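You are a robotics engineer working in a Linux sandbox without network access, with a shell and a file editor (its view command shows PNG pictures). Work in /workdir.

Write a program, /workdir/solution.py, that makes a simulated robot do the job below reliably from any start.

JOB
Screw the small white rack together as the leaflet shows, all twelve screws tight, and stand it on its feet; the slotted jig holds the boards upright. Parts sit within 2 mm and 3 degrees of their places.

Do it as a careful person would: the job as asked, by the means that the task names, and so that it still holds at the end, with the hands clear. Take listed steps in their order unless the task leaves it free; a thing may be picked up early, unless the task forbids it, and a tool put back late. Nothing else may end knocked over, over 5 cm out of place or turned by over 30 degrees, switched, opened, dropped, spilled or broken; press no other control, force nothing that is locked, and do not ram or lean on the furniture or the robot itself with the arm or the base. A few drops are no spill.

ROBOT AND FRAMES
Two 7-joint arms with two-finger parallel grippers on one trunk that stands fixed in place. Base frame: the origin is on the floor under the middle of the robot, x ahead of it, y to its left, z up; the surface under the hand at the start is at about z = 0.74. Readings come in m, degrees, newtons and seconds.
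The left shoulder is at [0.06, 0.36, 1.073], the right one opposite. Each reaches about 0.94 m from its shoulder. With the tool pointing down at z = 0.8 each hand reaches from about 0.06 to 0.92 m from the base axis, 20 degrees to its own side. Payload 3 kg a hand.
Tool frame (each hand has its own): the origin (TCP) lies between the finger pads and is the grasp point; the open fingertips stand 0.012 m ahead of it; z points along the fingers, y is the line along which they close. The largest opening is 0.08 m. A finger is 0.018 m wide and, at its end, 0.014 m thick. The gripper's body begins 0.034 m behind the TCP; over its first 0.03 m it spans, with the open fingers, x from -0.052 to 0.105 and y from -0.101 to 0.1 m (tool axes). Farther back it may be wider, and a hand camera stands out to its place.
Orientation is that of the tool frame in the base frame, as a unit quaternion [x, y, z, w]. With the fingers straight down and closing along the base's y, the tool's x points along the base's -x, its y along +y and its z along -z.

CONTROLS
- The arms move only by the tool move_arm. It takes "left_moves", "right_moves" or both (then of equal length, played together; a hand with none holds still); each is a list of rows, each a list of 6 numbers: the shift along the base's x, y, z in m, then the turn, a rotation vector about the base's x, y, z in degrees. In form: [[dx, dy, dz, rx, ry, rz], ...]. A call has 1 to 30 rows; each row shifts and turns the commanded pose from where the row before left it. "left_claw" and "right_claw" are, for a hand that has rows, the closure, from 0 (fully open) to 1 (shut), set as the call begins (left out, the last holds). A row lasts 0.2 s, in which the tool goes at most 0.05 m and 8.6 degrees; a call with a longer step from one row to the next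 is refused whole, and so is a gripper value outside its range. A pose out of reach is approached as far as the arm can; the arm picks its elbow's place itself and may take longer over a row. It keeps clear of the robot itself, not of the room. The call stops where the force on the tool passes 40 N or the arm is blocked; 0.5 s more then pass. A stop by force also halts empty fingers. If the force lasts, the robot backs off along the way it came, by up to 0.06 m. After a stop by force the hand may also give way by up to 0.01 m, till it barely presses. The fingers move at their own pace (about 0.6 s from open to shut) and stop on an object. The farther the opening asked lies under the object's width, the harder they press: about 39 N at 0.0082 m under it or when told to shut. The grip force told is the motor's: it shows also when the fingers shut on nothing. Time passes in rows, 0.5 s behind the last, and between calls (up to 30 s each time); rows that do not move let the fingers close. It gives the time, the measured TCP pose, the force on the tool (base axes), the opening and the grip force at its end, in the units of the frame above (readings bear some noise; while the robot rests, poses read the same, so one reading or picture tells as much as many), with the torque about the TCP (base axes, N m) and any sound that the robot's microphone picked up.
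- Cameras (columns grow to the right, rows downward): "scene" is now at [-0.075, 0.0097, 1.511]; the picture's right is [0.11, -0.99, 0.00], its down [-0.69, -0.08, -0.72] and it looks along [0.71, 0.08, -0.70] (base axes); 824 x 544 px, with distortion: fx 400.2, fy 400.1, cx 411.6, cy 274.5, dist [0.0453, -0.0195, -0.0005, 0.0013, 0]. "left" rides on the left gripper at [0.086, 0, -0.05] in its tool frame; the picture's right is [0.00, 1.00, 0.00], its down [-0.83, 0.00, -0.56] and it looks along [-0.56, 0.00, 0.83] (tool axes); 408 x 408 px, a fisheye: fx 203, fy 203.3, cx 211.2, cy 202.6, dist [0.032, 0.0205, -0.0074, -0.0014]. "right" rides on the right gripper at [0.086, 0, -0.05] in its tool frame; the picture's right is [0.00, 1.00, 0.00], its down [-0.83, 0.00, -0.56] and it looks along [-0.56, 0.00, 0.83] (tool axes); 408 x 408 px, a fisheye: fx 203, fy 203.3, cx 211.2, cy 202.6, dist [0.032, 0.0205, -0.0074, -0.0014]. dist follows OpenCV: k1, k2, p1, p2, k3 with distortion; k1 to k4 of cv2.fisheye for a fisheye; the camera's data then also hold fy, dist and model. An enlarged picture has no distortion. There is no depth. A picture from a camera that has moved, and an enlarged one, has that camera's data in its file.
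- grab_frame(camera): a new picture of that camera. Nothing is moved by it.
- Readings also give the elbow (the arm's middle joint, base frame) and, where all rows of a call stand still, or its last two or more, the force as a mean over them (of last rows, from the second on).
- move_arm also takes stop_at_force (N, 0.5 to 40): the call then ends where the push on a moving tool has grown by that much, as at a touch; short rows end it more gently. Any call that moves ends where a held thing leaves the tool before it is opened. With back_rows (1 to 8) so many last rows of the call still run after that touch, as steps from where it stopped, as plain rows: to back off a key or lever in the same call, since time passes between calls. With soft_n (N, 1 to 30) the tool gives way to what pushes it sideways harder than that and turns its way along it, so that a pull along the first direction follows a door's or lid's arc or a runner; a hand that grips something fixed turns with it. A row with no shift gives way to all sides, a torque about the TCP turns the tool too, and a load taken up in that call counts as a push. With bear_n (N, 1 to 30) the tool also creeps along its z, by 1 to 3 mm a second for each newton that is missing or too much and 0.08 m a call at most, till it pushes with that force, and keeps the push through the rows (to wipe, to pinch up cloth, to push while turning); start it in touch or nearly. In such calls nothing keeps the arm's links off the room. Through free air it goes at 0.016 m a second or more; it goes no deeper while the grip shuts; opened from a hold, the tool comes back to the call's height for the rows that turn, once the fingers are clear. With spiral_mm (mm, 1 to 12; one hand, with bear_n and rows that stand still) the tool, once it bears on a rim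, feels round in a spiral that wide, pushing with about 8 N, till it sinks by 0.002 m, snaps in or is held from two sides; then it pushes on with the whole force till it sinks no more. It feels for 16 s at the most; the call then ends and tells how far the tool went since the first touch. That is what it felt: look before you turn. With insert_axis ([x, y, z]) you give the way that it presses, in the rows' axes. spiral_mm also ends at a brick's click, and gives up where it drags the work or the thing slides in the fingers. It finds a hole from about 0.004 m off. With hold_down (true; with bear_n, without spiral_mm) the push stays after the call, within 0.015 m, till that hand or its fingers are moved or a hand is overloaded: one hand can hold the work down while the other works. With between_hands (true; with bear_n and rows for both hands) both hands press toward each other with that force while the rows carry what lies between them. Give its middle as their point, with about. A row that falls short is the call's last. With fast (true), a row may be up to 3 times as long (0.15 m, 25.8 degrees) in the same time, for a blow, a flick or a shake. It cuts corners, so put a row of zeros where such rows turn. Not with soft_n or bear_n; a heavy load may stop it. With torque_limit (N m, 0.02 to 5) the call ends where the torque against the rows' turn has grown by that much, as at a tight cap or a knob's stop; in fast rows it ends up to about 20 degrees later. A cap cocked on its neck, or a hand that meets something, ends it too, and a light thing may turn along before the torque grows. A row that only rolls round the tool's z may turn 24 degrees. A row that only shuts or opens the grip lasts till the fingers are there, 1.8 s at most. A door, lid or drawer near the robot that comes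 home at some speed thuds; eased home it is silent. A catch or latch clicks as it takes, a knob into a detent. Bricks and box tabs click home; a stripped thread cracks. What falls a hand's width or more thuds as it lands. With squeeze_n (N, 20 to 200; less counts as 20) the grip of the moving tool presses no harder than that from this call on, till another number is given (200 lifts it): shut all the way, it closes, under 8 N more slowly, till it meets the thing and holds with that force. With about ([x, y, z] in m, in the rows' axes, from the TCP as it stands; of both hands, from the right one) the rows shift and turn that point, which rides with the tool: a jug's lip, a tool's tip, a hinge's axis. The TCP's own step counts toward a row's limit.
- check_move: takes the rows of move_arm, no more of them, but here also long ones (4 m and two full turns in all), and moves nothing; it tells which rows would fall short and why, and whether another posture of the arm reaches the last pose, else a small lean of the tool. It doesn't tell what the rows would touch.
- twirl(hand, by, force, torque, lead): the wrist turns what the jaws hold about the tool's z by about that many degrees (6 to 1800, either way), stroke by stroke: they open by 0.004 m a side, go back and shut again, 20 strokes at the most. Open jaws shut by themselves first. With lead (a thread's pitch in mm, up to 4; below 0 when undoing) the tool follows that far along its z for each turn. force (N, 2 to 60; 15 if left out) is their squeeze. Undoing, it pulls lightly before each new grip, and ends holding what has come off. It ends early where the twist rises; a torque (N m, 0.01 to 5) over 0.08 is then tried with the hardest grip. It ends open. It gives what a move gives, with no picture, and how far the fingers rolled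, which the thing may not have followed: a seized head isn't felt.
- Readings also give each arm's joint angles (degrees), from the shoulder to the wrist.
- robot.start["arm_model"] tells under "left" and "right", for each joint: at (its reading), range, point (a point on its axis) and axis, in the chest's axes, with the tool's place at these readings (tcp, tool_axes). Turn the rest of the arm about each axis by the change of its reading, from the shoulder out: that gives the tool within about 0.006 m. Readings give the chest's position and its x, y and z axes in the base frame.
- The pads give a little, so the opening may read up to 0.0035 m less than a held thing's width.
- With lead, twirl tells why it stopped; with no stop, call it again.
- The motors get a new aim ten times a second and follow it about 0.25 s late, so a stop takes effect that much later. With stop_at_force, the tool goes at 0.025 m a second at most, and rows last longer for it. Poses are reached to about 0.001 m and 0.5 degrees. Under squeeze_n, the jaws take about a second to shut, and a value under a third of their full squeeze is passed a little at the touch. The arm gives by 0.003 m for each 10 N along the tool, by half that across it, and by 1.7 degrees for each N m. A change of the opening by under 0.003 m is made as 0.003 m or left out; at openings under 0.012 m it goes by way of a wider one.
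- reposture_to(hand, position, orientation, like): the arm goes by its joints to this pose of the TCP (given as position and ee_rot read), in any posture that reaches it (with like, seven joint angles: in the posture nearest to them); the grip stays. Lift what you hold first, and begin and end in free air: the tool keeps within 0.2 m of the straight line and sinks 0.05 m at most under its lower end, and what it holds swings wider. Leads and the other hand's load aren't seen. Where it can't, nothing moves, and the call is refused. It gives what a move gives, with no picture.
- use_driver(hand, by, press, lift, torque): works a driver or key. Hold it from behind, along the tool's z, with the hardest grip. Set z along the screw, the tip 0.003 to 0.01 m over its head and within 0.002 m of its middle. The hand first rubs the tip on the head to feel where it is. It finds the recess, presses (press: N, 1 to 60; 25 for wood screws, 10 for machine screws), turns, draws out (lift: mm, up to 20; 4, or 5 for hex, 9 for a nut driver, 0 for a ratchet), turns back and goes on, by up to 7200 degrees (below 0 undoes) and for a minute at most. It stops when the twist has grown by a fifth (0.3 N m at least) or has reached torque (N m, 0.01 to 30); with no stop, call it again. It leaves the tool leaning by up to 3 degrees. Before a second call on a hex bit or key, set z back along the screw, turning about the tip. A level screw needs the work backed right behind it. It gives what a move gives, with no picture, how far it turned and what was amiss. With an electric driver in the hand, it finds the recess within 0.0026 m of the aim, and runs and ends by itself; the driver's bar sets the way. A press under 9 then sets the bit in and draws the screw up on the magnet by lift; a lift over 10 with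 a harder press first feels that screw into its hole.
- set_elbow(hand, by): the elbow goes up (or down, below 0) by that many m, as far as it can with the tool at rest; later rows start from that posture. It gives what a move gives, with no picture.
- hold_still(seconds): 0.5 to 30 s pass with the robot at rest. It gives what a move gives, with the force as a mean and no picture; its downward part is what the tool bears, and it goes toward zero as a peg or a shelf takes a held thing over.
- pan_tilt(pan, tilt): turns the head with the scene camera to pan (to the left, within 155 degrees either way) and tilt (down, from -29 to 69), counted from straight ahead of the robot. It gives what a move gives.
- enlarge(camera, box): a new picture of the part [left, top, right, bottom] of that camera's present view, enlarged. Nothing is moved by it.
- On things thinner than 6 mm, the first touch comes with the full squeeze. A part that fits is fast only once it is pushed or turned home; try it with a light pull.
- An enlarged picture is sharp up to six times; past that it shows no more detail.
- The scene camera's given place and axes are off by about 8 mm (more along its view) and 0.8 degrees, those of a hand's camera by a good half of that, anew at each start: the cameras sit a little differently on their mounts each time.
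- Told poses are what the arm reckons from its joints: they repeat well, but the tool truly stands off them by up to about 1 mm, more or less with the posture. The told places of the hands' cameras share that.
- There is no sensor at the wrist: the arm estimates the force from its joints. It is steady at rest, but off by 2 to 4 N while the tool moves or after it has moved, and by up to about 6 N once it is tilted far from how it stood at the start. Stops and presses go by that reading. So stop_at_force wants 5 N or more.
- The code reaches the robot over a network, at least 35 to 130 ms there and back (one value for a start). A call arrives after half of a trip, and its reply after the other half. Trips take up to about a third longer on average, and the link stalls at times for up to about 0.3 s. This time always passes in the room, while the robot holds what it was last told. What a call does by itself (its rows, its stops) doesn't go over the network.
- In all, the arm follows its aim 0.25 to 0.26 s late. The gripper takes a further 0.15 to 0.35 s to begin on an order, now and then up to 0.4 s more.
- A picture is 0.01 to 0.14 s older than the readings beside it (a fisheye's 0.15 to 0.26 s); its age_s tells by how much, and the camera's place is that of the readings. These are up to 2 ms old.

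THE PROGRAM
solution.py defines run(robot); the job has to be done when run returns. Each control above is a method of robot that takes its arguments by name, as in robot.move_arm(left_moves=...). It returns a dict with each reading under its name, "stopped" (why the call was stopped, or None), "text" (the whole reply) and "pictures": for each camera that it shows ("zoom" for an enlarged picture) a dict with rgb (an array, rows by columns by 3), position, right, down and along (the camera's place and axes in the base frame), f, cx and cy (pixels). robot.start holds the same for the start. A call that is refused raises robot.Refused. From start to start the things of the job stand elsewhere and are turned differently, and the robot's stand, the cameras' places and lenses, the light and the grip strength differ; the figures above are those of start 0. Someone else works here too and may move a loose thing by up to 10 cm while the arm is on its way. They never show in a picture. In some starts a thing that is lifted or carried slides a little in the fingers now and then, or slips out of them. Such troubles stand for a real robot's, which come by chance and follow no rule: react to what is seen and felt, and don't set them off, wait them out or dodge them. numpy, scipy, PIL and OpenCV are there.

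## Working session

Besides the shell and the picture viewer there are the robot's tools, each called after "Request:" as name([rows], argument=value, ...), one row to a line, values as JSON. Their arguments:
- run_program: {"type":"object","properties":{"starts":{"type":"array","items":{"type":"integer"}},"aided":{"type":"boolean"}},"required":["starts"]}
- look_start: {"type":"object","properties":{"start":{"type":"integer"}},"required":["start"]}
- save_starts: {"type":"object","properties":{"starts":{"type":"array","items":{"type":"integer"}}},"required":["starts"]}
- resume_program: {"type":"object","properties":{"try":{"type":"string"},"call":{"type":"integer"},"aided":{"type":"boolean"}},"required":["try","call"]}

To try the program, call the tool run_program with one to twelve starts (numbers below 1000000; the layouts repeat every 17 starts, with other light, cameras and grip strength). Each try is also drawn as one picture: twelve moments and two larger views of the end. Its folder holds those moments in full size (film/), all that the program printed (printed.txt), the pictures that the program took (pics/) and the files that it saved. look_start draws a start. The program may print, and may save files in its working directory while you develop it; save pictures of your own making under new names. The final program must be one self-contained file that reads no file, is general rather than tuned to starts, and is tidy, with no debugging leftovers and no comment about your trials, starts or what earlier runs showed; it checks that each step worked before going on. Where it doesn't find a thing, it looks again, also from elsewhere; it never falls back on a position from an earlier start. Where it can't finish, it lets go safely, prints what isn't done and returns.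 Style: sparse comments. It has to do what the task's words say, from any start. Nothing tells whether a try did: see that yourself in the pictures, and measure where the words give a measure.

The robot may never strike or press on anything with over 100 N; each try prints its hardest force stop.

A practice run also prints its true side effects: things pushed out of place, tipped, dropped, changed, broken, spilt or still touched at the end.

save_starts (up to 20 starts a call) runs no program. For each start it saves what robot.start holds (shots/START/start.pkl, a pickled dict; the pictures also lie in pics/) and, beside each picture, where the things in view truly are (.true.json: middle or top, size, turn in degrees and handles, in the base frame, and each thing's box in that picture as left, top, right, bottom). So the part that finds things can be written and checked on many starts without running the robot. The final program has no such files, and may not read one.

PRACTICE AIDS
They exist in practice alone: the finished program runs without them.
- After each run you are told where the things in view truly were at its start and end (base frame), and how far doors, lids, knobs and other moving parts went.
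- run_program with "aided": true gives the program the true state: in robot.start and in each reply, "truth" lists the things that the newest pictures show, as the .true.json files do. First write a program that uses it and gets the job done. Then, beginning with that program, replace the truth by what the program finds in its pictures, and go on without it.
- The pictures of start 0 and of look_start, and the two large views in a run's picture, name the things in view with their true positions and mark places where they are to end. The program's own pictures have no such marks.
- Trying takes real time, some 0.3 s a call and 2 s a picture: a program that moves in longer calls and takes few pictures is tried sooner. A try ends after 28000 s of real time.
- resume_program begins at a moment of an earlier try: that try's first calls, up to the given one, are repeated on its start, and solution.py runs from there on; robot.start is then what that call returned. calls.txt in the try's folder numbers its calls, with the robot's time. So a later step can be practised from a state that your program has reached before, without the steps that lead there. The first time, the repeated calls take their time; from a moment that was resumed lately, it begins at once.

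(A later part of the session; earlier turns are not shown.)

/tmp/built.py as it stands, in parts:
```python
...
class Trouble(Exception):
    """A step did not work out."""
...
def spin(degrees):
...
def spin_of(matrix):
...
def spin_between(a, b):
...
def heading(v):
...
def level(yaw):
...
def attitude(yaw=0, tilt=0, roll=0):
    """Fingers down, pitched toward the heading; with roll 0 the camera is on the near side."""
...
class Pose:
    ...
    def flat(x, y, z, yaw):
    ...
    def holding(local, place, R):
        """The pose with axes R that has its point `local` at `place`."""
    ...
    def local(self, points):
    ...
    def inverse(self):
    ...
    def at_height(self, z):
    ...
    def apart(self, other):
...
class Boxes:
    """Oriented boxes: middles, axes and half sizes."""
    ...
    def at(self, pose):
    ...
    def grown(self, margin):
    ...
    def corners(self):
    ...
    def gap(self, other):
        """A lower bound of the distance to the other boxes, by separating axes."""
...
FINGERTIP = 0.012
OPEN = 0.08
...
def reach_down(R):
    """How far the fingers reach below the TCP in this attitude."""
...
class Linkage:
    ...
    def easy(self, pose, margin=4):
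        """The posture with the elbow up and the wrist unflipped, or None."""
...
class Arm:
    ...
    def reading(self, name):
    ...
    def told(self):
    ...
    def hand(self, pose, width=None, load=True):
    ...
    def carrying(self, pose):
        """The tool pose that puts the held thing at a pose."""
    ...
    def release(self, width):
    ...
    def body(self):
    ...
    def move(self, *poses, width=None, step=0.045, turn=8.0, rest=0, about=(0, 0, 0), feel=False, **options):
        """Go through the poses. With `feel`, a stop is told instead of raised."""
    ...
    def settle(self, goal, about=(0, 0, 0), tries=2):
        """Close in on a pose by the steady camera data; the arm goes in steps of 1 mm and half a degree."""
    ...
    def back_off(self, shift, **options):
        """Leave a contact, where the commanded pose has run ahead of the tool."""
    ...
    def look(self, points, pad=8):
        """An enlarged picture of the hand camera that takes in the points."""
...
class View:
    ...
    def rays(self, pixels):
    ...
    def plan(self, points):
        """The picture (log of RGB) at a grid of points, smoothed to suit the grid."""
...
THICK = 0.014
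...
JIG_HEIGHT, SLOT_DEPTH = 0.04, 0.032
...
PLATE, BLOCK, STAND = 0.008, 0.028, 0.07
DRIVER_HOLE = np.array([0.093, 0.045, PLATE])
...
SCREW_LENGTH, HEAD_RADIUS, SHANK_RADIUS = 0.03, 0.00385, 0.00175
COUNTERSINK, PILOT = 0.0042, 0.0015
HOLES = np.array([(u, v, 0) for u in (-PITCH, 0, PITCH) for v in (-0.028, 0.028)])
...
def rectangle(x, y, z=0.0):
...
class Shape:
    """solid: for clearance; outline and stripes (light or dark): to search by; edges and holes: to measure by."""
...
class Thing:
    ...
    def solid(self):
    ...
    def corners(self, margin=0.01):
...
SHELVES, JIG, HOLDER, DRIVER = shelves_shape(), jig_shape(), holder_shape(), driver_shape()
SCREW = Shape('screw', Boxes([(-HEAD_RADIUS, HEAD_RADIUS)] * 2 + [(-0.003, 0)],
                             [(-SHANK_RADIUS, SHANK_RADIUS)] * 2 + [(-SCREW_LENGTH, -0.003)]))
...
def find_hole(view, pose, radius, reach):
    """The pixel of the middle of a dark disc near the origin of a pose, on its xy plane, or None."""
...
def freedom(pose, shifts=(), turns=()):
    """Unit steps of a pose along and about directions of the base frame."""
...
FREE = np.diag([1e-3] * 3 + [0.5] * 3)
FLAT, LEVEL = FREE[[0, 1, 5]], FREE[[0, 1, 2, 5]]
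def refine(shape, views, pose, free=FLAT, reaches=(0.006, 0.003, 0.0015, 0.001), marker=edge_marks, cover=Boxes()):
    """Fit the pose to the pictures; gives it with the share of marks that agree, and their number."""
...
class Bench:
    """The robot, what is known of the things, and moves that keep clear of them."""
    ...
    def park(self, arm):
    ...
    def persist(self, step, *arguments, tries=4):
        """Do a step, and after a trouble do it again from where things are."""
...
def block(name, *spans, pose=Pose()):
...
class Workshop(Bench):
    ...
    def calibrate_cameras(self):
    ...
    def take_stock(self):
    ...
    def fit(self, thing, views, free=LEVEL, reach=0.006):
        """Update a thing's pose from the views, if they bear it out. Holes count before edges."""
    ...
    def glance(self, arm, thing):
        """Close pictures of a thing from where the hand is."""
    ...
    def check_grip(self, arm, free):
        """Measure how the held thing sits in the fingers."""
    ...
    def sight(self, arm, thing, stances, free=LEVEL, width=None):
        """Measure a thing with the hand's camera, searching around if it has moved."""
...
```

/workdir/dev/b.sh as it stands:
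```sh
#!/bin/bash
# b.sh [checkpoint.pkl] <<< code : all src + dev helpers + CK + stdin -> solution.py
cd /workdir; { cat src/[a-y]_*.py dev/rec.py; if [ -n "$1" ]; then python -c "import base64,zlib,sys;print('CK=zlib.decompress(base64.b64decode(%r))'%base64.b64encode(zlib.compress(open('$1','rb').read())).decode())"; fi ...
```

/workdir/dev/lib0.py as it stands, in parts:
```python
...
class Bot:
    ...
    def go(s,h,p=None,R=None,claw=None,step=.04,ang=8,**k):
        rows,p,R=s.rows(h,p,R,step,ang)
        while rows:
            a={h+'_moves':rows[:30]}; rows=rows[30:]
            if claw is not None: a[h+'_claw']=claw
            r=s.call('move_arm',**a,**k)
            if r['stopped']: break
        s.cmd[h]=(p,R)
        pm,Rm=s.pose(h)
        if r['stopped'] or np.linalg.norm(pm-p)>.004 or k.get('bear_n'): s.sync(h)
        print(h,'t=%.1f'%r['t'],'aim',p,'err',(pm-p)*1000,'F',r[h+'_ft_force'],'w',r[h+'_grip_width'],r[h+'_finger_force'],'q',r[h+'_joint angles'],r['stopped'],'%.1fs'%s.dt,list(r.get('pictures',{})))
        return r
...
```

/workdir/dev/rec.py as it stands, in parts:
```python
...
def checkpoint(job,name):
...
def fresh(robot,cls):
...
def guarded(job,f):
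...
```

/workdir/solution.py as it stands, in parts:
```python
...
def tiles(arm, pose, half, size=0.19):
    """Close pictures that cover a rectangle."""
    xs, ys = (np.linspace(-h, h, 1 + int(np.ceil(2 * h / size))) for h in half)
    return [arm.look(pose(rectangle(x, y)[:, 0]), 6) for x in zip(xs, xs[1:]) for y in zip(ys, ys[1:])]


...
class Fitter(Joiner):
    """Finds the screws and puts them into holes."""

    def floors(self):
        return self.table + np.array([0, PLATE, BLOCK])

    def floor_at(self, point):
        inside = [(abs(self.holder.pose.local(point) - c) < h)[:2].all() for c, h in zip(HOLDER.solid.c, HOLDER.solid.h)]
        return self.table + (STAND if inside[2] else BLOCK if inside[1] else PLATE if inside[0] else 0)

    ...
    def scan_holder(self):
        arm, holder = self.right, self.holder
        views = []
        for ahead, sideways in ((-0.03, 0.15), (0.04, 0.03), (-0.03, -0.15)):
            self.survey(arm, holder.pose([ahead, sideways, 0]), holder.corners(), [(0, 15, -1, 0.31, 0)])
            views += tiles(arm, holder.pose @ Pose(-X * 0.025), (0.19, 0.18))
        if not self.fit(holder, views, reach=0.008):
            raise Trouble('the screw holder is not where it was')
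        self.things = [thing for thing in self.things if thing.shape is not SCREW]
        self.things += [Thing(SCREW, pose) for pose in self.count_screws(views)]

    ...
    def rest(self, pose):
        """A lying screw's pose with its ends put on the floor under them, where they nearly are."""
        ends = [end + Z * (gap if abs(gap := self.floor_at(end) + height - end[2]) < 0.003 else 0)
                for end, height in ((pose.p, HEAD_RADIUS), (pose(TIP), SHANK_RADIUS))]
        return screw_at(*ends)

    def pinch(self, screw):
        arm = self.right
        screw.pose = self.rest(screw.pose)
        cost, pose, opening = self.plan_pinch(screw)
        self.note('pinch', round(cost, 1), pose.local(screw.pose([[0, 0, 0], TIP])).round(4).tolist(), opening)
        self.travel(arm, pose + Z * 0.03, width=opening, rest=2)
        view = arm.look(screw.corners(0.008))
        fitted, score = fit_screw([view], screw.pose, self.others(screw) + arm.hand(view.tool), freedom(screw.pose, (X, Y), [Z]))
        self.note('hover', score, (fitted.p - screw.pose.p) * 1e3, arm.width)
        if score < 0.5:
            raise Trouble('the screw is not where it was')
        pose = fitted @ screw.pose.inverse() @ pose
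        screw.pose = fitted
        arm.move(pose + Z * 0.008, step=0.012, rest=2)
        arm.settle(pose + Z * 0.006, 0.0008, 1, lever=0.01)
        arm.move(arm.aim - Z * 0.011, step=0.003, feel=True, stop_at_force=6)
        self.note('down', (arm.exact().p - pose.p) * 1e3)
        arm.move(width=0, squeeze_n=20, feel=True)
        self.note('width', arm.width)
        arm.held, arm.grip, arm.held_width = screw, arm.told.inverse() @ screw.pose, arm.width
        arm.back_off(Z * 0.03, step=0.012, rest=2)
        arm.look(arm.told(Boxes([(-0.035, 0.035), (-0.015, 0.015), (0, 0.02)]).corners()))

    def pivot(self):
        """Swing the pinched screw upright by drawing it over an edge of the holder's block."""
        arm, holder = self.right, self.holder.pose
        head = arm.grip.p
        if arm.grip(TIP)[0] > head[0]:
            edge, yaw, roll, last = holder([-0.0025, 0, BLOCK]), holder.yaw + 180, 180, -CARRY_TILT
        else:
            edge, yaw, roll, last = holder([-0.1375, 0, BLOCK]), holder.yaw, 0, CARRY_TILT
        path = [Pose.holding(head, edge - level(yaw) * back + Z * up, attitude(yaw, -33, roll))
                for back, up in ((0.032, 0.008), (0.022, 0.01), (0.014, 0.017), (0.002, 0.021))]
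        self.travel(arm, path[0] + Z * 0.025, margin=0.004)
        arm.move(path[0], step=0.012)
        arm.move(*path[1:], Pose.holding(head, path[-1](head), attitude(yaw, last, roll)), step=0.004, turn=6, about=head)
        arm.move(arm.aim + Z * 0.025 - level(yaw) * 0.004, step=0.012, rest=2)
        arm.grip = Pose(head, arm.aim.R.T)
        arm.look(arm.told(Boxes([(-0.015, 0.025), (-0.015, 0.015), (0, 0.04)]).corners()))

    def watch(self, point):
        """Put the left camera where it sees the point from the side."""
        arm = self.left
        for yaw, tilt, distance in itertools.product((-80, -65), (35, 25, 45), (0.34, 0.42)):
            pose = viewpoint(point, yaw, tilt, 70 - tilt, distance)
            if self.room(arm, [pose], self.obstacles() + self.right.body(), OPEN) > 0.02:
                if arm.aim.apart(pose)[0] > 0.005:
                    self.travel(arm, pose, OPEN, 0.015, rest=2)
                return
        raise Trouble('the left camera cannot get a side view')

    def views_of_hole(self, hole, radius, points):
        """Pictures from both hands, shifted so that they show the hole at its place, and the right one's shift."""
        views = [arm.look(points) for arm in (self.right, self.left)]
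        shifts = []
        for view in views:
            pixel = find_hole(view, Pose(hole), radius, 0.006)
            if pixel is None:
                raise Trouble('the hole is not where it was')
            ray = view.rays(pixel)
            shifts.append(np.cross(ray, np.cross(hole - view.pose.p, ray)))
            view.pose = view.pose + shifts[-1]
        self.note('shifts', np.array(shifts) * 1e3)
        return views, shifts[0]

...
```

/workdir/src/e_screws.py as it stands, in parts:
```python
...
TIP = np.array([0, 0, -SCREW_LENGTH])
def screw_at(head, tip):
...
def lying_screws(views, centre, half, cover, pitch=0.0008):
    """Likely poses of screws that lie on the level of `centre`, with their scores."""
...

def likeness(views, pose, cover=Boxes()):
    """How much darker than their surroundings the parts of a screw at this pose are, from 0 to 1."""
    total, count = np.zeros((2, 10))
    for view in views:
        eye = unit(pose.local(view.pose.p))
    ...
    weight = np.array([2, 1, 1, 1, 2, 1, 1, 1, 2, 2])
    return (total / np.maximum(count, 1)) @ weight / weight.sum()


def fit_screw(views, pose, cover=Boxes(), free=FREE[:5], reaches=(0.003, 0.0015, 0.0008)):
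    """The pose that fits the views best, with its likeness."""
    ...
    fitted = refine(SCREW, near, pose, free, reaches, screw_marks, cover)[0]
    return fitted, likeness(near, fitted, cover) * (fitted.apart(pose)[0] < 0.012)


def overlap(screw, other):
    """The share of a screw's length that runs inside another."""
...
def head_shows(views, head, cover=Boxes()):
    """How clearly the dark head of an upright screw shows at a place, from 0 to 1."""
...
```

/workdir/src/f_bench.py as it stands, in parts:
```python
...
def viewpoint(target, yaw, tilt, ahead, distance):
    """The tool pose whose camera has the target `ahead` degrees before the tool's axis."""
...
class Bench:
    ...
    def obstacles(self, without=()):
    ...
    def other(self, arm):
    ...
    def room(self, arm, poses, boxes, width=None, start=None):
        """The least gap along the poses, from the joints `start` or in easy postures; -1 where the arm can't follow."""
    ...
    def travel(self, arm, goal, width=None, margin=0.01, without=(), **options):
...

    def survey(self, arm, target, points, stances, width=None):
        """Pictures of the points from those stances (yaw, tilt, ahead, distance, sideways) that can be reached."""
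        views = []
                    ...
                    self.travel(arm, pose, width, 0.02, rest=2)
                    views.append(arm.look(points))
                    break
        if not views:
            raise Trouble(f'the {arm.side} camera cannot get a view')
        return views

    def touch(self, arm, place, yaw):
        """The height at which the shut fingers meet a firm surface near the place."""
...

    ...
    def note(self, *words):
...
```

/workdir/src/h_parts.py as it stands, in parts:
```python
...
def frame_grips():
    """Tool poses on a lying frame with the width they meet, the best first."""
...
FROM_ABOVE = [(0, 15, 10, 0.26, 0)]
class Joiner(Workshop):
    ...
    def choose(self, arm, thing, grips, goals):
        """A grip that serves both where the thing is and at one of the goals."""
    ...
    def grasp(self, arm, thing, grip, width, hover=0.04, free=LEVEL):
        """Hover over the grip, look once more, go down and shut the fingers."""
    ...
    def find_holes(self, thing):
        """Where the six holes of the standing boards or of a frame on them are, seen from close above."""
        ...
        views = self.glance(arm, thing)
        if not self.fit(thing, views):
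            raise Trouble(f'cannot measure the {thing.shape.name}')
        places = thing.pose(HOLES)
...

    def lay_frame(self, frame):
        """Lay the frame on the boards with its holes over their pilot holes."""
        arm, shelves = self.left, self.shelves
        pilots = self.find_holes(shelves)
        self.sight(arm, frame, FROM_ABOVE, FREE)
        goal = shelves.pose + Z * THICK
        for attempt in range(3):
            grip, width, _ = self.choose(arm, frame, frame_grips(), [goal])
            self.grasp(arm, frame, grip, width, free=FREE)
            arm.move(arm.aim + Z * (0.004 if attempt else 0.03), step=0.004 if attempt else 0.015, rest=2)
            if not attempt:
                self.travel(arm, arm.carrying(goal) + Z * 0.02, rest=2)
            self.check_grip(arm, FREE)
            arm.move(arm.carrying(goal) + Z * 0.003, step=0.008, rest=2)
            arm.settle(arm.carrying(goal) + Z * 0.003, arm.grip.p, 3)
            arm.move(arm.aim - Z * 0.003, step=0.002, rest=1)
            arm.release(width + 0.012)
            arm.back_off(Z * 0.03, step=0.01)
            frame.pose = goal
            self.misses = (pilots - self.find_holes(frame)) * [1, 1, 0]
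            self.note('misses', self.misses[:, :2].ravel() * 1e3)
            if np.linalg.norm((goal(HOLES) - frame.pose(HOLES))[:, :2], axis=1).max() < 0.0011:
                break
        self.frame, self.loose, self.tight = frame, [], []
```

View /tmp/a.png

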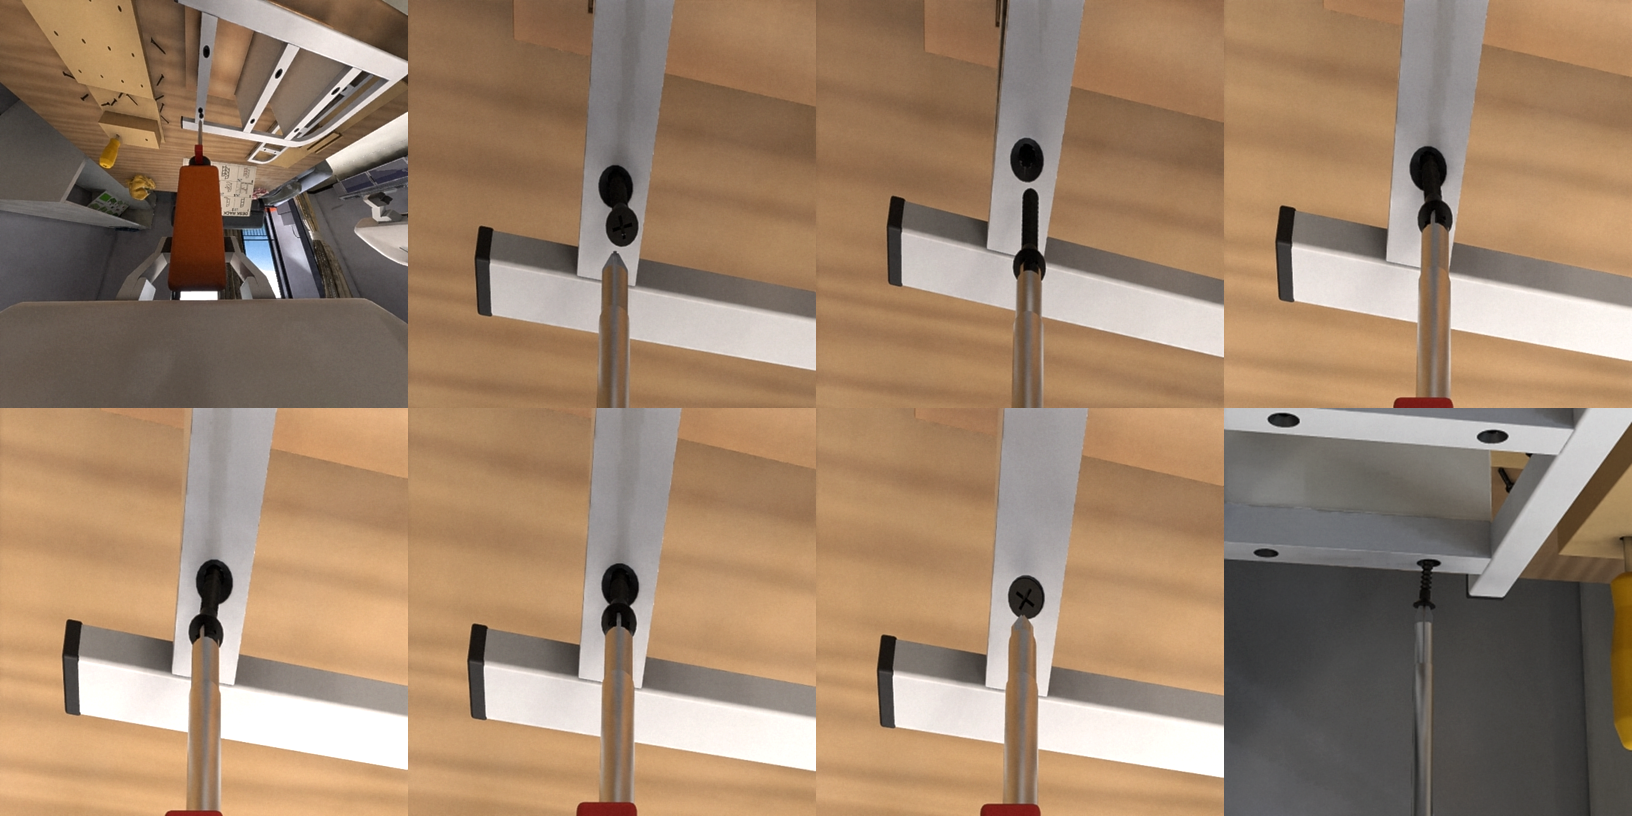

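```bash
cd /workdir && cp src/i_screws.py dev/old_i.py && python - <<'EOF'
import re
def sub(f,a,b):
    s=open(f).read(); assert s.count(a)==1,(f,a,s.count(a)); open(f,'w').write(s.replace(a,b))
sub('src/e_screws.py','''def likeness(views, pose, cover=Boxes()):
    """How much darker than their surroundings the parts of a screw at this pose are, from 0 to 1."""''','''def likeness(views, pose, cover=Boxes(), unseen=0.0):
    """How much darker than their surroundings the parts of a screw at this pose are, from 0 to 1."""''')
sub('src/e_screws.py','''    return (total / np.maximum(count, 1)) @ weight / weight.sum()''','''    return np.where(count > 0, total / np.maximum(count, 1), unseen) @ weight / weight.sum()''')
sub('src/e_screws.py','''def fit_screw(views, pose, cover=Boxes(), free=FREE[:5], reaches=(0.003, 0.0015, 0.0008)):''','''def fit_screw(views, pose, cover=Boxes(), free=FREE[:5], reaches=(0.003, 0.0015, 0.0008), unseen=0.0):''')
sub('src/e_screws.py','likeness(near, fitted, cover) *','likeness(near, fitted, cover, unseen) *')
s=open('src/h_parts.py').read()
i=s.index('    def lay_frame(self, frame):')
s=s[:i]+'''    def lay_frame(self, frame):
        """Lay the frame on the boards with its holes over their pilot holes."""
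        arm, shelves = self.left, self.shelves
        pilots = self.find_holes(shelves)
        goal = shelves.pose + Z * THICK
        grip, width, _ = self.choose(arm, frame, frame_grips(), [goal])
        # The arm's small errors depend on its posture, so the boards are sighted from where the frame will be held.
        self.travel(arm, goal @ grip + Z * 0.01, rest=2)
        aim = refine(SHELVES, self.glance(arm, shelves), shelves.pose, FLAT, (0.004, 0.002), hole_marks)
        self.note('aim', aim[1:], (aim[0].p - shelves.pose.p) * 1e3, aim[0].yaw - shelves.pose.yaw)
        aim = aim[0] + Z * THICK
        self.sight(arm, frame, FROM_ABOVE, FREE)
        for attempt in range(3):
            self.grasp(arm, frame, grip, width, free=FREE)
            if attempt:
                arm.move(arm.aim + Z * 0.004, step=0.004, rest=2)
            else:
                arm.move(arm.aim + Z * 0.03, step=0.015)
                self.travel(arm, arm.carrying(aim) + Z * 0.02, rest=2)
            self.check_grip(arm, FREE)
            arm.move(arm.carrying(aim) + Z * 0.003, step=0.008, rest=2)
            arm.settle(arm.carrying(aim) + Z * 0.003, arm.grip.p, 3)
            arm.move(arm.aim - Z * 0.003, step=0.002, rest=1)
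            arm.release(width + 0.012)
            arm.back_off(Z * 0.03, step=0.01)
            frame.pose = goal
            self.misses = (pilots - self.find_holes(frame)) * [1, 1, 0]
            self.note('misses', self.misses[:, :2].ravel() * 1e3)
            if np.linalg.norm((goal(HOLES) - frame.pose(HOLES))[:, :2], axis=1).max() < 0.0011:
                break
        self.frame, self.loose, self.tight = frame, [], []
'''
s=s.replace('''        if not self.fit(thing, views):
            raise Trouble(f'cannot measure the {thing.shape.name}')''','''        if not self.fit(thing, views, FLAT):
            raise Trouble(f'cannot measure the {thing.shape.name}')''')
open('src/h_parts.py','w').write(s)
EOF
cat > src/i_screws.py <<'EOF'


# ---------------------------------------------------------------- handling screws

HEAD = np.array([0, 0, -0.0006])
PROUD = SCREW_LENGTH - THICK
CARRY_TILT = 25
LANES = [(x, y, BLOCK) for x in (-0.036, -0.079, -0.122) for y in (-0.045, 0, 0.045)]
STUD = Shape('loose screw', Boxes([(-0.005, 0.005), (-0.005, 0.005), (0, PROUD)]))
RACK_SPACE = Boxes([(-0.075, 0.075), (-0.15, 0.19), (-JIG_HEIGHT, 0.17)])


def tiles(arm, pose, half, size=0.19):
    """Close pictures that cover a rectangle."""
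    xs, ys = (np.linspace(-h, h, 1 + int(np.ceil(2 * h / size))) for h in half)
    return [arm.look(pose(rectangle(x, y)[:, 0]), 6) for x in zip(xs, xs[1:]) for y in zip(ys, ys[1:])]


def stands(screw):
    return screw.R[2, 2] > 0.9


def lying(head, yaw):
    return Pose(head, spin(Z * yaw) @ spin(-Y * 90))


def pinches(screw, floors, direct):
    """Tool poses that take a screw by its head with the fingertips on a floor, as (cost, pose, opening).

    The pads swing a lying screw into line as they shut. A direct pinch has the tip pointing away from the camera."""
    head, way = screw(HEAD), heading(-screw.R[:, 2])
    if stands(screw):
        turns = [(abs(yaw) / 90, attitude(yaw, tilt)) for yaw in range(-90, 91, 15) for tilt in (20, 15)]
        found = [(cost, Pose.holding(Z * 0.005, head, R), 0.015) for cost, R in turns]
        return sorted(found, key=lambda pinch: pinch[0])
    spine = screw(np.linspace(0, TIP, 31))
    radii = np.interp(np.arange(31), [0, 1, 4], [HEAD_RADIUS, HEAD_RADIUS, SHANK_RADIUS])
    turns = itertools.product(range(-20, 21, 10), [0]) if direct else itertools.product(range(-90, 90, 10), (0, 180))
    found = []
    for (skew, back), tilt in itertools.product(turns, (0, 9, -9, 16, -16)):
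        R, slope = attitude(way + skew + back, tilt), np.sin(np.radians(tilt))
        along, y, _ = ((spine - head) @ attitude(way + skew + back)).T
        for floor, offset in itertools.product(floors, (0, -0.003, 0.003, -0.006, 0.006)):
            x = along + offset
            edge = floor + 0.009 * abs(slope) - np.clip(x, -0.009, 0.009) * slope
            bite = head[2] - edge[0]
            if not 0.002 < bite < 0.012:
                continue
            between = abs(x) < 0.0105 + radii
            last = np.nonzero(between)[0][-1]
            low, high = (y - radii)[between].min(), (y + radii)[between].max()
            cost = ((skew / 35) ** 2 + (tilt / 14) ** 2 + (offset / 0.004) ** 2 + 3 * (abs(x[-1]) < 0.012)
                    + abs(skew) / 30 * max(0, edge[last] + 0.0005 - spine[last, 2]) / 0.0005)
            pad = np.array([offset, -(low + high) / 2, FINGERTIP - bite])
            found.append((cost, Pose.holding(pad, head, R), max(high - low + 0.005, 0.013)))
    return sorted((pinch for pinch in found if pinch[0] < (2.5 if direct else 14)), key=lambda pinch: pinch[0])


class Fitter(Joiner):
    """Finds the screws and puts them into holes."""

    def __init__(self, robot):
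        super().__init__(robot)
        self.used, self.scans, self.counted, self.failures = 0, 0, False, []

    @property
    def screws(self):
        return [thing for thing in self.things if thing.shape is SCREW]

    def floor_at(self, point):
        inside = [(abs(self.holder.pose.local(point) - c) < h)[:2].all() for c, h in zip(HOLDER.solid.c, HOLDER.solid.h)]
        return self.table + (STAND if inside[2] else BLOCK if inside[1] else PLATE if inside[0] else 0)

    def rest(self, pose):
        """A lying screw's pose with its ends put on the floor under them, where they nearly are."""
        ends = [end + Z * (gap if abs(gap := self.floor_at(end) + height - end[2]) < 0.003 else 0)
                for end, height in ((pose.p, HEAD_RADIUS), (pose(TIP), SHANK_RADIUS))]
        return screw_at(*ends)

    def failed_at(self, pose):
        return sum(np.linalg.norm(place - pose.p) < 0.008 for place in self.failures)

    def count_screws(self, views):
        holder, cover = self.holder.pose, self.others(*self.screws).grown([0.0012, 0.0012, -0.001])
        found = [Pose(head) for head in holder(HOLDER.holes) + Z * (PLATE + SCREW_LENGTH - BLOCK)
                 if head_shows(views, head, cover) > 0.75]
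        fits = [fit_screw(views, pose, cover)
                for height, half in ((0, (0.24, 0.24)), (PLATE, (0.15, 0.1)), (BLOCK, (0.15, 0.1)))
                for pose, _ in lying_screws(views, holder.p + Z * height, half, cover)]
        for pose, score in sorted(fits, key=lambda fit: 0.05 * self.failed_at(fit[0]) - fit[1]):
            lowest = min(end[2] - self.floor_at(end) for end in (pose.p, pose(TIP)))
            if score > 0.68 and -0.003 < lowest < 0.007 and all(overlap(pose, other) < 0.5 for other in found):
                found.append(self.rest(pose))
        return found[:2 * len(HOLES) - self.used]

    def scan_holder(self):
        """Find the holder and the screws that are not in the rack yet, each time from somewhat other places."""
        arm, holder, views = self.right, self.holder, []
        shift, self.scans = (0, 0.03, -0.03)[self.scans % 3], self.scans + 1
        for ahead, sideways in ((-0.03, 0.15), (0.04, 0.03), (-0.03, -0.15)):
            self.survey(arm, holder.pose([ahead + shift, sideways - shift, 0]), None, [(0, 15, -1, 0.31, 0)])
            views += tiles(arm, holder.pose @ Pose(-X * 0.025), (0.19, 0.18))
        if not self.fit(holder, views, reach=0.008):
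            self.sight(arm, holder, FROM_ABOVE)
            raise Trouble('the screw holder is not where it was')
        self.hand_driver.pose, self.driver.pose = holder.pose, holder.pose @ Pose(DRIVER_HOLE)
        screws = [Thing(SCREW, pose) for pose in self.count_screws(views)]
        self.things = [thing for thing in self.things if thing.shape is not SCREW] + screws
        self.note('screws', len(screws), [(*holder.pose.local(s.pose.p).round(3), round(heading(-s.pose.R[:, 2]))) for s in screws])
        self.counted = True

    def update_screws(self):
        """After a mishap, put down what the fingers still hold and count the screws anew."""
        arm = self.right
        if not self.counted:
            arm.held = None
            if arm.aim.p[2] < self.table + 0.06:
                arm.back_off(Z * 0.03, step=0.012)
            if 0.001 < arm.width < 0.04 and arm.reading('finger_force') > 5:
                self.lay_out(attitude())
        if not self.counted or not self.screws:
            self.scan_holder()

    def plan_pinch(self, screw, direct, more=Boxes()):
        """The cheapest pinch that is clear; after failures at this screw, a different one."""
        arm, boxes, tried = self.right, self.others(screw) + more, []
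        for cost, pose, opening in pinches(screw.pose, self.table + np.array([0, PLATE, BLOCK]), direct):
            if (all(pose.apart(other)[1] > 12 for _, other, _ in tried)
                    and arm.hand(pose + Z * 0.003, opening).gap(boxes) > 0.0015
                    and self.room(arm, [pose + Z * z for z in (0.003, 0.02, 0.04)], boxes, opening) > 0.0015):
                tried.append((cost, pose, opening))
                if len(tried) > self.failed_at(screw.pose):
                    break
        return tried[self.failed_at(screw.pose) % len(tried)] if tried else None

    def pinch(self, screw, pose, opening):
        """Take the screw by its head and lift it."""
        arm, upright = self.right, stands(screw.pose)
        self.counted = False
        self.failures.append(screw.pose.p)
        self.travel(arm, pose + Z * 0.03, width=opening, margin=0.005, rest=2)
        view = arm.look(screw.corners(0.008))
        cover = self.others(screw).grown([0.001, 0.001, -0.0005]) + arm.hand(view.tool)
        fitted, score = fit_screw([view], screw.pose, cover, freedom(screw.pose, (X, Y), [] if upright else [Z]), unseen=0.7)
        self.note('hover', round(score, 2), (fitted.p - screw.pose.p) * 1e3, round(fitted.apart(screw.pose)[1]), pose.local(screw.pose([[0, 0, 0], TIP])).round(4).tolist(), opening)
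        if score < 0.5:
            raise Trouble('the screw is not where it was')
        pose = pose + (fitted.p - screw.pose.p)
        arm.move(pose + Z * 0.006, step=0.012, rest=2)
        arm.settle(pose + Z * 0.006, Z * FINGERTIP, 1)
        arm.move(arm.aim - Z * (0.006 if upright else 0.011), step=0.003, feel=True, stop_at_force=6)
        self.note('down', (arm.told.p - pose.p) * 1e3)
        arm.move(width=0, squeeze_n=20, feel=True)
        tool = arm.told
        head = tool(tool.local(fitted.p) * [1, 0, 1])
        arm.back_off(Z * (0.03 + 0.012 * upright), step=0.012)
        self.note('width', arm.width)
        if arm.width < 0.001:
            raise Trouble('the fingers missed the screw')
        along = tool.R[:, 0] * np.sign(tool.R[:, 0] @ -fitted.R[:, 2])
        screw.pose = Pose.flat(*head, heading(-tool.R[:, 0])) if upright else lying(head, heading(along))
        arm.held, arm.grip, arm.held_width = screw, tool.inverse() @ screw.pose, arm.width

    def let_go_of_screw(self, width):
        self.right.release(width)
        self.right.back_off(Z * 0.03, step=0.012)

    def lay_out(self, R):
        """Put the pinched screw on a free lane of the block; R is the attitude that points it away from the robot."""
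        arm, holder, boxes = self.right, self.holder.pose, self.obstacles()
        screw, head = arm.held, arm.grip.p if arm.held else Z * FINGERTIP
        others = sum((thing.solid for thing in self.screws if thing is not screw), Boxes())
        for turn, lane in itertools.product((0, 180), LANES):
            place = lying(holder(lane) + Z * HEAD_RADIUS, holder.yaw + turn)
            turned = spin(Z * (holder.yaw + turn)) @ R
            pose = Pose.holding(head, place.p, turned).at_height(self.table + BLOCK + reach_down(turned))
            if (SCREW.solid.at(place).gap(others) > 0.008
                    and self.room(arm, [pose + Z * z for z in (0.01, 0.03)], boxes, 0.016) > 0.002):
                break
        else:
            raise Trouble('there is no room for the screw on the holder')
        self.travel(arm, pose + Z * 0.025, margin=0.005)
        arm.move(pose + Z * 0.005, step=0.012)
        arm.move(pose - Z * 0.004, step=0.003, feel=True, stop_at_force=6)
        self.let_go_of_screw(arm.width + 0.009)
        return self.rest(place)

    def rearrange(self, screw, pose, opening):
        """Move a screw that lies awkwardly to where it can be pinched directly."""
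        arm = self.right
        self.pinch(screw, pose, opening)
        place = self.lay_out(lying(0 * X, 0).R @ arm.grip.R.T)
        view, cover = arm.look(place(TIP / 2) + Boxes([(-0.035, 0.035)] * 3).corners() * [1, 1, 0.1]), self.others(screw)
        guesses = [place] + [self.rest(pose) for pose, _ in lying_screws([view], place.p - Z * HEAD_RADIUS, 0.03, cover)]
        fits = [fit_screw([view], pose, cover, freedom(pose, (X, Y), [Z])) for pose in guesses]
        fits = [fit for fit in fits if all(overlap(fit[0], other.pose) < 0.3 for other in self.screws if other is not screw)]
        screw.pose, score = max(fits, key=lambda fit: fit[1], default=(place, 0))
        self.note('laid', round(score, 2), (screw.pose.p - place.p) * 1e3, round(heading(-screw.pose.R[:, 2])))
        if score < 0.6:
            raise Trouble('the screw is not where it was put')
        self.failures.pop()
        self.counted = True

    def gather_screws(self):
        """Take away the screws that the rack would keep the hand from."""
        rack = RACK_SPACE.at(self.work_place)
        for _ in range(len(LANES) - 1):
            self.update_screws()
            for screw in sorted(self.screws, key=lambda screw: -screw.pose.p[1]):
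                if (screw.pose.p[2] < self.table + BLOCK and self.holder.pose.local(screw.pose.p)[1] > 0.05
                        and self.failed_at(screw.pose) < 3 and not self.plan_pinch(screw, True, rack)
                        and (plan := self.plan_pinch(screw, False))):
                    self.note('gather', round(plan[0], 1))
                    self.rearrange(screw, *plan[1:])
                    break
            else:
                return

    def pivot(self):
        """Swing the pinched screw upright by drawing it over an edge of the holder's block."""
        arm, holder, head = self.right, self.holder.pose, self.right.grip.p
        for x, y, turn in ((-0.1375, 0, 0), (-0.1375, -0.045, 0), (-0.1375, 0.045, 0), (-0.0925, -0.09, 90)):
            edge, yaw = holder([x, y, BLOCK]), holder.yaw + turn
            path = [Pose.holding(head, edge - level(yaw) * back + Z * up, attitude(yaw, tilt)) for back, up, tilt in (
                (0.032, 0.008, -33), (0.022, 0.01, -33), (0.014, 0.017, -33), (0.002, 0.021, -33), (0.002, 0.021, CARRY_TILT))]
            if all(arm.links.easy(pose) is not None and arm.hand(pose, load=False).gap(self.obstacles()) > 0.002 for pose in path):
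                break
        else:
            raise Trouble('no edge of the holder is free')
        self.travel(arm, path[0] + Z * 0.025, margin=0.004)
        arm.move(path[0], step=0.012)
        arm.move(*path[1:], step=0.004, turn=6, about=head)
        arm.move(arm.aim + Z * 0.025 - level(yaw) * 0.004, step=0.012)
        arm.grip = Pose(head, attitude(0, CARRY_TILT).T)

    def take_screw(self):
        """Bring a screw upright into the right hand."""
        for _ in range(4):
            self.update_screws()
            for direct in (True, False):
                plans = [(screw, *plan) for screw in self.screws if (plan := self.plan_pinch(screw, direct))]
                if plans:
                    break
            else:
                self.counted = False
                raise Trouble('no screw is within reach')
            screw, _, pose, opening = min(plans, key=lambda plan: plan[1] + 3 * self.failed_at(plan[0].pose)
                                          - 5 * stands(plan[0].pose))
            if not direct:
                self.rearrange(screw, pose, opening)
                continue
            self.pinch(screw, pose, opening)
            if not 0.005 < self.right.width < 0.0085:
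                raise Trouble('the screw is not held by its head')
            if not stands(screw.pose):
                self.pivot()
            return screw
        raise Trouble('no screw can be taken by its head')

    def watch(self, point):
        """Put the left camera where it sees the point from the side."""
        arm = self.left
        for yaw, tilt, distance in itertools.product((-80, -65), (35, 25, 45), (0.34, 0.42)):
            pose = viewpoint(point, yaw, tilt, 70 - tilt, distance)
            if self.room(arm, [pose], self.obstacles() + self.right.body(), OPEN) > 0.02:
                if arm.aim.apart(pose)[0] > 0.005:
                    self.travel(arm, pose, OPEN, 0.015, rest=2)
                return
        raise Trouble('the left camera cannot get a side view')

    def views_of_hole(self, hole, points):
        """Pictures from both hands, shifted so that they show the hole at its place, and their shifts."""
        views, shifts = [arm.look(points) for arm in (self.right, self.left)], []
        for view in views:
            pixel = find_hole(view, Pose(hole), COUNTERSINK, 0.008)
            if pixel is None:
                raise Trouble('the hole is not where it was')
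            ray = view.rays(pixel)
            shifts.append(np.cross(ray, np.cross(hole - view.pose.p, ray)))
            view.pose = view.pose + shifts[-1]
        self.note('shifts', np.ravel(shifts) * 1e3)
        return views, shifts

    def over_hole(self, hole, height, clear):
        """The tool pose that holds the upright thing with its origin so high over the hole, turned to be in reach."""
        arm, boxes = self.right, self.obstacles() + self.left.body()
        bearing = heading(hole - arm.links.shoulder)
        for yaw in bearing + np.array([-15, -5, -25, 5, -35, 15]):
            pose = arm.carrying(Pose.flat(*(hole + Z * height), yaw))
            if (self.room(arm, [pose + level(bearing) * 0.008], Boxes()) > 0
                    and arm.hand(pose - Z * clear, load=False).gap(boxes) > 0.004):
                return pose
        raise Trouble('the hole is out of reach')

    def set_screw(self, index):
        """Stand a screw in a hole of the frame."""
        arm, hole = self.right, self.frame.pose(HOLES[index])
        self.watch(self.frame.pose(HOLES[index] * X))
        screw = self.take_screw()
        self.travel(arm, self.over_hole(hole, SCREW_LENGTH + 0.02, 0.033), margin=0.005)
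        arm.move(arm.aim - Z * 0.012, step=0.008, rest=2)
        for _ in range(3):
            views, shifts = self.views_of_hole(hole, np.vstack([screw.corners(0.005), hole - Z * 0.008]))
            tool = views[0].tool + shifts[0]
            pose, score = fit_screw(views, tool @ arm.grip, arm.hand(tool, load=False),
                                    reaches=(0.005, 0.0025, 0.0012, 0.0008), unseen=0.7)
            self.note('in hand', round(score, 2), (pose.p - (tool @ arm.grip).p) * 1e3, spin_of(pose.R @ (tool @ arm.grip).R.T))
            if score < 0.55 or pose.R[2, 2] < 0.95:
                raise Trouble('the screw does not hang upright')
            arm.grip = tool.inverse() @ pose
            tip = arm.grip(TIP)
            arm.settle(Pose.holding(tip, hole - shifts[0] + Z * 0.003, spin_between(pose.R[:, 2], Z) @ tool.R), tip)
            arm.move(arm.aim - Z * 0.016, step=0.003, feel=True, stop_at_force=7)
            depth = hole[2] - shifts[0][2] - arm.told(tip)[2]
            self.note('in', depth * 1e3)
            if depth > 0.009:
                break
            arm.back_off(Z * (depth + 0.008), step=0.005, rest=2)
        else:
            raise Trouble('the screw does not go into its hole')
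        self.let_go_of_screw(0.016)
        self.things[self.things.index(screw)] = Thing(STUD, Pose(hole))
        self.failures.pop()
        self.loose.append(index)
        self.used, self.counted = self.used + 1, True
EOF
python - <<'EOF'
def sub(f,a,b):
    s=open(f).read(); assert s.count(a)==1,(f,a,s.count(a)); open(f,'w').write(s.replace(a,b))
sub('/workdir/src/f_bench.py','''                    views.append(arm.look(points))
                    break
        if not views:
            raise Trouble(f'the {arm.side} camera cannot get a view')
        return views
''','''                    views.append(arm.look(points))
                    break
        if not views:
            raise Trouble(f'the {arm.side} camera cannot get a view')
        return views
''')
s=open('/workdir/src/f_bench.py').read()
i=s.index('    def survey('); j=s.index('    def touch(')
s=s[:i]+'''    def take_stance(self, arm, target, stance, width=None):
        """Bring the camera to a stance (yaw, tilt, ahead, distance, sideways) toward the target, if it can get there."""
        yaw, tilt, ahead, distance, sideways = stance
        bearing = heading(target - arm.links.shoulder) / 2
        for more in (0, 8, 16):
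            pose = viewpoint(target, bearing + yaw, tilt + more, ahead, distance) + level(bearing + 90) * sideways
            if self.room(arm, [pose], self.obstacles() + self.other(arm).body(), OPEN) > 0.02:
                self.travel(arm, pose, width, 0.02, rest=2)
                return True
        return False

    def survey(self, arm, target, points, stances, width=None):
        views = [arm.look(points) for stance in stances if self.take_stance(arm, target, stance, width)]
        if not views:
            raise Trouble(f'the {arm.side} camera cannot get a view')
        return views

'''+s[j:]
open('/workdir/src/f_bench.py','w').write(s)
sub('/workdir/src/i_screws.py','''            self.survey(arm, holder.pose([ahead + shift, sideways - shift, 0]), None, [(0, 15, -1, 0.31, 0)])
            views += tiles(arm, holder.pose @ Pose(-X * 0.025), (0.19, 0.18))
''','''            if self.take_stance(arm, holder.pose([ahead + shift, sideways - shift, 0]), (0, 15, -1, 0.31, 0)):
                views += tiles(arm, holder.pose @ Pose(-X * 0.025), (0.19, 0.18))
''')
EOF
grep -n "^ *[0-9]* " runs/033_start18/calls.txt | sed -n 57,62p | cut -c1-150
```

```text
57:57 69.5 s enlarge
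58:58 69.7 s enlarge
59:59 69.8 s enlarge
60:60 75.9 s move_arm
61:61 76.0 s enlarge
62:62 77.6 s move_arm
```

```bash
cd /workdir && cat >> dev/rec.py <<'EOF'
def _note(self,*words):
    with open('notes.txt','a') as f: print(f'{self.state["t"]:6.1f} #{self.robot.n}',*words,file=f)
Bench.note=_note
EOF
dev/b.sh <<'EOF'
def run(robot):
    j=fresh(robot,Driller)
    def go():
        j.calibrate_cameras(); j.take_stock()
        j.persist(j.clear_work_place); j.park(j.left); checkpoint(j,'cleared')
        j.robot.tag='gather'
        j.persist(j.gather_screws); checkpoint(j,'gathered')
        j.robot.tag='more'
        def more():
            for _ in range(5):
                j.update_screws()
                hard=[s for s in j.screws if not j.plan_pinch(s,True)]
                j.note('hard',len(hard),[ (p and round(p[0],1)) for p in (j.plan_pinch(s,False) for s in hard)])
                hard=[(s,p) for s in hard if (p:=j.plan_pinch(s,False))]
                if not hard or sum(s.pose.p[2]>j.table+BLOCK for s in j.screws if not stands(s.pose))>7: return
                s,p=max(hard,key=lambda h:h[1][0])
                j.rearrange(s,*p[1:])
        j.persist(more,tries=3)
    guarded(j,go)
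EOF
```

```text
(no output)
```

Request:
run_program(starts=[17,20,24])

```text
start 17: the program ran to its end; ended at 99 s after 93 calls; force stops 0; side effects: none; picture: runs/034_start17/film.png
truly, at the start (base frame, m): small ladder frame middle [0.645, 0.1, 0.747], turned -90.0 degrees; small shelf board middle [0.732, 0.559, 0.795], turned 3.0 degrees; small shelf board middle [0.735, 0.509, 0.795], turned 3.0 degrees; small shelf board middle [0.738, 0.459, 0.795], turned 3.0 degrees; small ladder frame middle [0.725, 0.346, 0.765], turned 174.0 degrees; black screw middle [0.774, -0.093, 0.743], turned -80.0 degrees; black screw middle [0.665, -0.085, 0.743], turned -32.0 degrees; black screw middle [0.772, -0.134, 0.751], turned 16.0 degrees; black screw middle [0.711, -0.084, 0.743], turned -89.0 degrees; black screw middle [0.659, -0.268, 0.763], turned -90.0 degrees; black screw middle [0.75, -0.104, 0.747], turned 134.0 degrees; black screw middle [0.743, -0.274, 0.751], turned 36.0 degrees; shelf board insert middle [0.74, 0.434, 0.755], turned -87.0 degrees; slotted jig middle [0.81, 0.103, 0.76], turned -85.0 degrees; screw holder middle [0.73, -0.2, 0.775], turned -90.0 degrees; cross screwdriver middle [0.824, -0.245, 0.843], turned -90.0 degrees
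truly, at the end (base frame, m): small ladder frame middle [0.646, 0.1, 0.747], turned -90.0 degrees; small shelf board middle [0.732, 0.559, 0.795], turned 3.0 degrees; small shelf board middle [0.735, 0.509, 0.795], turned 3.0 degrees; small shelf board middle [0.738, 0.459, 0.795], turned 3.0 degrees; small ladder frame middle [0.725, 0.346, 0.765], turned 174.0 degrees; black screw middle [0.774, -0.093, 0.743], turned -80.0 degrees; black screw middle [0.665, -0.085, 0.743], turned -32.0 degrees; black screw middle [0.772, -0.134, 0.751], turned 16.0 degrees; black screw middle [0.711, -0.084, 0.743], turned -89.0 degrees; black screw middle [0.659, -0.268, 0.763], turned -90.0 degrees; black screw middle [0.75, -0.104, 0.747], turned 134.0 degrees; black screw middle [0.743, -0.274, 0.751], turned 36.0 degrees; black screw middle [0.745, -0.19, 0.751], turned 116.0 degrees; black screw middle [0.704, -0.268, 0.763], turned -90.0 degrees; slotted jig middle [0.81, 0.103, 0.76], turned -85.0 degrees; desk fan speed dial middle [0.3, -0.695, 0.997], turned to 0.0 degrees (shut 0.0, open 120.0)
truly, parts that move: desk fan speed dial turns from 0 (shut) to 120 (open) degrees: 0 at the start, 0 to 0 on the way, 0 at the end; way bar (green end pushed in: it drives in; red: o slides from -5 (shut) to 5 (open) mm: 5 at the start, 5 to 5 on the way, 5 at the end; electric cross screwdriver shaft turns from 0 (shut) to 360 (open) degrees: -0.1 at the start, -0.1 to -0.1 on the way, -0.1 at the end
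Traceback (most recent call last):
  File "solution.py", line 1827, in guarded
    try: f()
         ~^^
  File "solution.py", line 1840, in go
    j.persist(j.clear_work_place); j.park(j.left); checkpoint(j,'cleared')
    ~~~~~~~~~^^^^^^^^^^^^^^^^^^^^
  File "solution.py", line 1115, in persist
    return step(*arguments)
  File "solution.py", line 1327, in clear_work_place
    raise Trouble('the frames do not look like a pair')
<run_path>.Trouble: the frames do not look like a pair

start 20: the program ran to its end; ended at 153 s after 125 calls; force stops 0; side effects: none; picture: runs/034_start20/film.png
truly, at the start (base frame, m): small ladder frame middle [0.645, -0.05, 0.747], turned -90.0 degrees; small shelf board middle [0.717, 0.403, 0.795], turned 0.0 degrees; small shelf board middle [0.717, 0.353, 0.795], turned 0.0 degrees; small shelf board middle [0.717, 0.303, 0.795], turned 0.0 degrees; small ladder frame middle [0.716, 0.196, 0.765], turned 0.0 degrees; electric cross screwdriver middle [0.822, -0.306, 0.901], turned -90.0 degrees; cross screwdriver middle [0.824, -0.395, 0.843], turned -90.0 degrees; way bar (green end pushed in: it drives in; red: o middle [0.817, -0.306, 0.85], slid to 0.005 (shut -0.005, open 0.005); screw holder middle [0.73, -0.35, 0.775], turned -90.0 degrees; electric cross screwdriver shaft middle [0.823, -0.305, 0.797], turned to -0.1 degrees (shut 0.0, open 360.0); shelf board insert middle [0.717, 0.278, 0.755], turned -90.0 degrees; slotted jig middle [0.797, -0.038, 0.76], turned -90.0 degrees
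truly, at the end (base frame, m): small ladder frame middle [0.717, 0.195, 0.779], turned -1.0 degrees; small shelf board middle [0.717, 0.403, 0.795], turned 0.0 degrees; small shelf board middle [0.717, 0.353, 0.795], turned 0.0 degrees; small shelf board middle [0.717, 0.303, 0.795], turned 0.0 degrees; small ladder frame middle [0.716, 0.196, 0.765], turned 0.0 degrees; black screw middle [0.71, -0.354, 0.77], turned -71.0 degrees; black screw middle [0.744, -0.394, 0.751], turned -44.0 degrees; black screw middle [0.751, -0.27, 0.75], turned 155.0 degrees; black screw middle [0.605, -0.467, 0.743], turned -171.0 degrees; black screw middle [0.826, -0.242, 0.743], turned -140.0 degrees; black screw middle [0.716, -0.397, 0.77], turned 60.0 degrees; black screw middle [0.655, -0.466, 0.743], turned -137.0 degrees; black screw middle [0.772, -0.446, 0.748], turned -72.0 degrees; black screw middle [0.728, -0.468, 0.743], turned 7.0 degrees; black screw middle [0.77, -0.348, 0.751], turned -168.0 degrees; screw holder middle [0.73, -0.349, 0.775], turned -90.0 degrees
truly, parts that move: way bar (green end pushed in: it drives in; red: o slides from -5 (shut) to 5 (open) mm: 5 at the start, 5 to 5 on the way, 5 at the end; electric cross screwdriver shaft turns from 0 (shut) to 360 (open) degrees: -0.1 at the start, -0.1 to -0.1 on the way, -0.1 at the end
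CK cleared call 82 t 98.0
CK gathered call 125 t 152.6

start 24: the program ran to its end; ended at 117 s after 102 calls; force stops 0; side effects: dr frame l is still touched; picture: runs/034_start24/film.png
truly, at the start (base frame, m): small ladder frame middle [0.722, 0.014, 0.747], turned 79.0 degrees; small shelf board middle [0.842, 0.465, 0.795], turned -2.0 degrees; small shelf board middle [0.84, 0.415, 0.795], turned -2.0 degrees; small shelf board middle [0.838, 0.365, 0.795], turned -2.0 degrees; small ladder frame middle [0.876, 0.261, 0.765], turned -177.0 degrees; slotted jig middle [0.89, 0.005, 0.76], turned -89.0 degrees; electric cross screwdriver middle [0.922, -0.256, 0.901], turned -90.0 degrees; screw holder middle [0.83, -0.3, 0.775], turned -90.0 degrees; shelf board insert middle [0.838, 0.34, 0.755], turned -92.0 degrees; way bar (green end pushed in: it drives in; red: o middle [0.917, -0.256, 0.85], slid to 0.005 (shut -0.005, open 0.005); cross screwdriver middle [0.924, -0.345, 0.843], turned -90.0 degrees
truly, at the end (base frame, m): small ladder frame middle [0.841, 0.243, 1.174], turned -93.0 degrees; small shelf board middle [0.842, 0.465, 0.795], turned -2.0 degrees; small shelf board middle [0.84, 0.415, 0.795], turned -2.0 degrees; small shelf board middle [0.838, 0.365, 0.795], turned -2.0 degrees; small ladder frame middle [0.876, 0.261, 0.765], turned -177.0 degrees; black screw middle [0.87, -0.181, 0.743], turned -123.0 degrees; black screw middle [0.857, -0.309, 0.751], turned 114.0 degrees; black screw middle [0.866, -0.236, 0.751], turned 138.0 degrees; black screw middle [0.839, -0.378, 0.751], turned -166.0 degrees; black screw middle [0.852, -0.41, 0.743], turned -169.0 degrees; desk fan speed dial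 middle [0.4, -0.795, 0.997], turned to 0.0 degrees (shut 0.0, open 120.0); desk fan middle [0.4, -0.865, 1.149], turned -180.0 degrees; shelf board insert middle [0.838, 0.34, 0.755], turned -92.0 degrees
truly, parts that move: way bar (green end pushed in: it drives in; red: o slides from -5 (shut) to 5 (open) mm: 5 at the start, 5 to 5 on the way, 5 at the end; desk fan speed dial turns from 0 (shut) to 120 (open) degrees: 0 at the start, 0 to 0 on the way, 0 at the end; electric cross screwdriver shaft turns from 0 (shut) to 360 (open) degrees: -0.1 at the start, -0.1 to -0.1 on the way, -0.1 at the end
Traceback (most recent call last):
  File "solution.py", line 1840, in go
    j.persist(j.clear_work_place); j.park(j.left); checkpoint(j,'cleared')
    ~~~~~~~~~^^^^^^^^^^^^^^^^^^^^
  File "solution.py", line 1115, in persist
    return step(*arguments)
  File "solution.py", line 1329, in clear_work_place
    grip, width, goal = self.choose(arm, first, frame_grips(), goals)
                        ~~~~~~~~~~~^^^^^^^^^^^^^^^^^^^^^^^^^^^^^^^^^^
  File "solution.py", line 1294, in choose
    raise Trouble(f'no grip on the {thing.shape.name} is within reach')
<run_path>.Trouble: no grip on the first frame is within reach
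```

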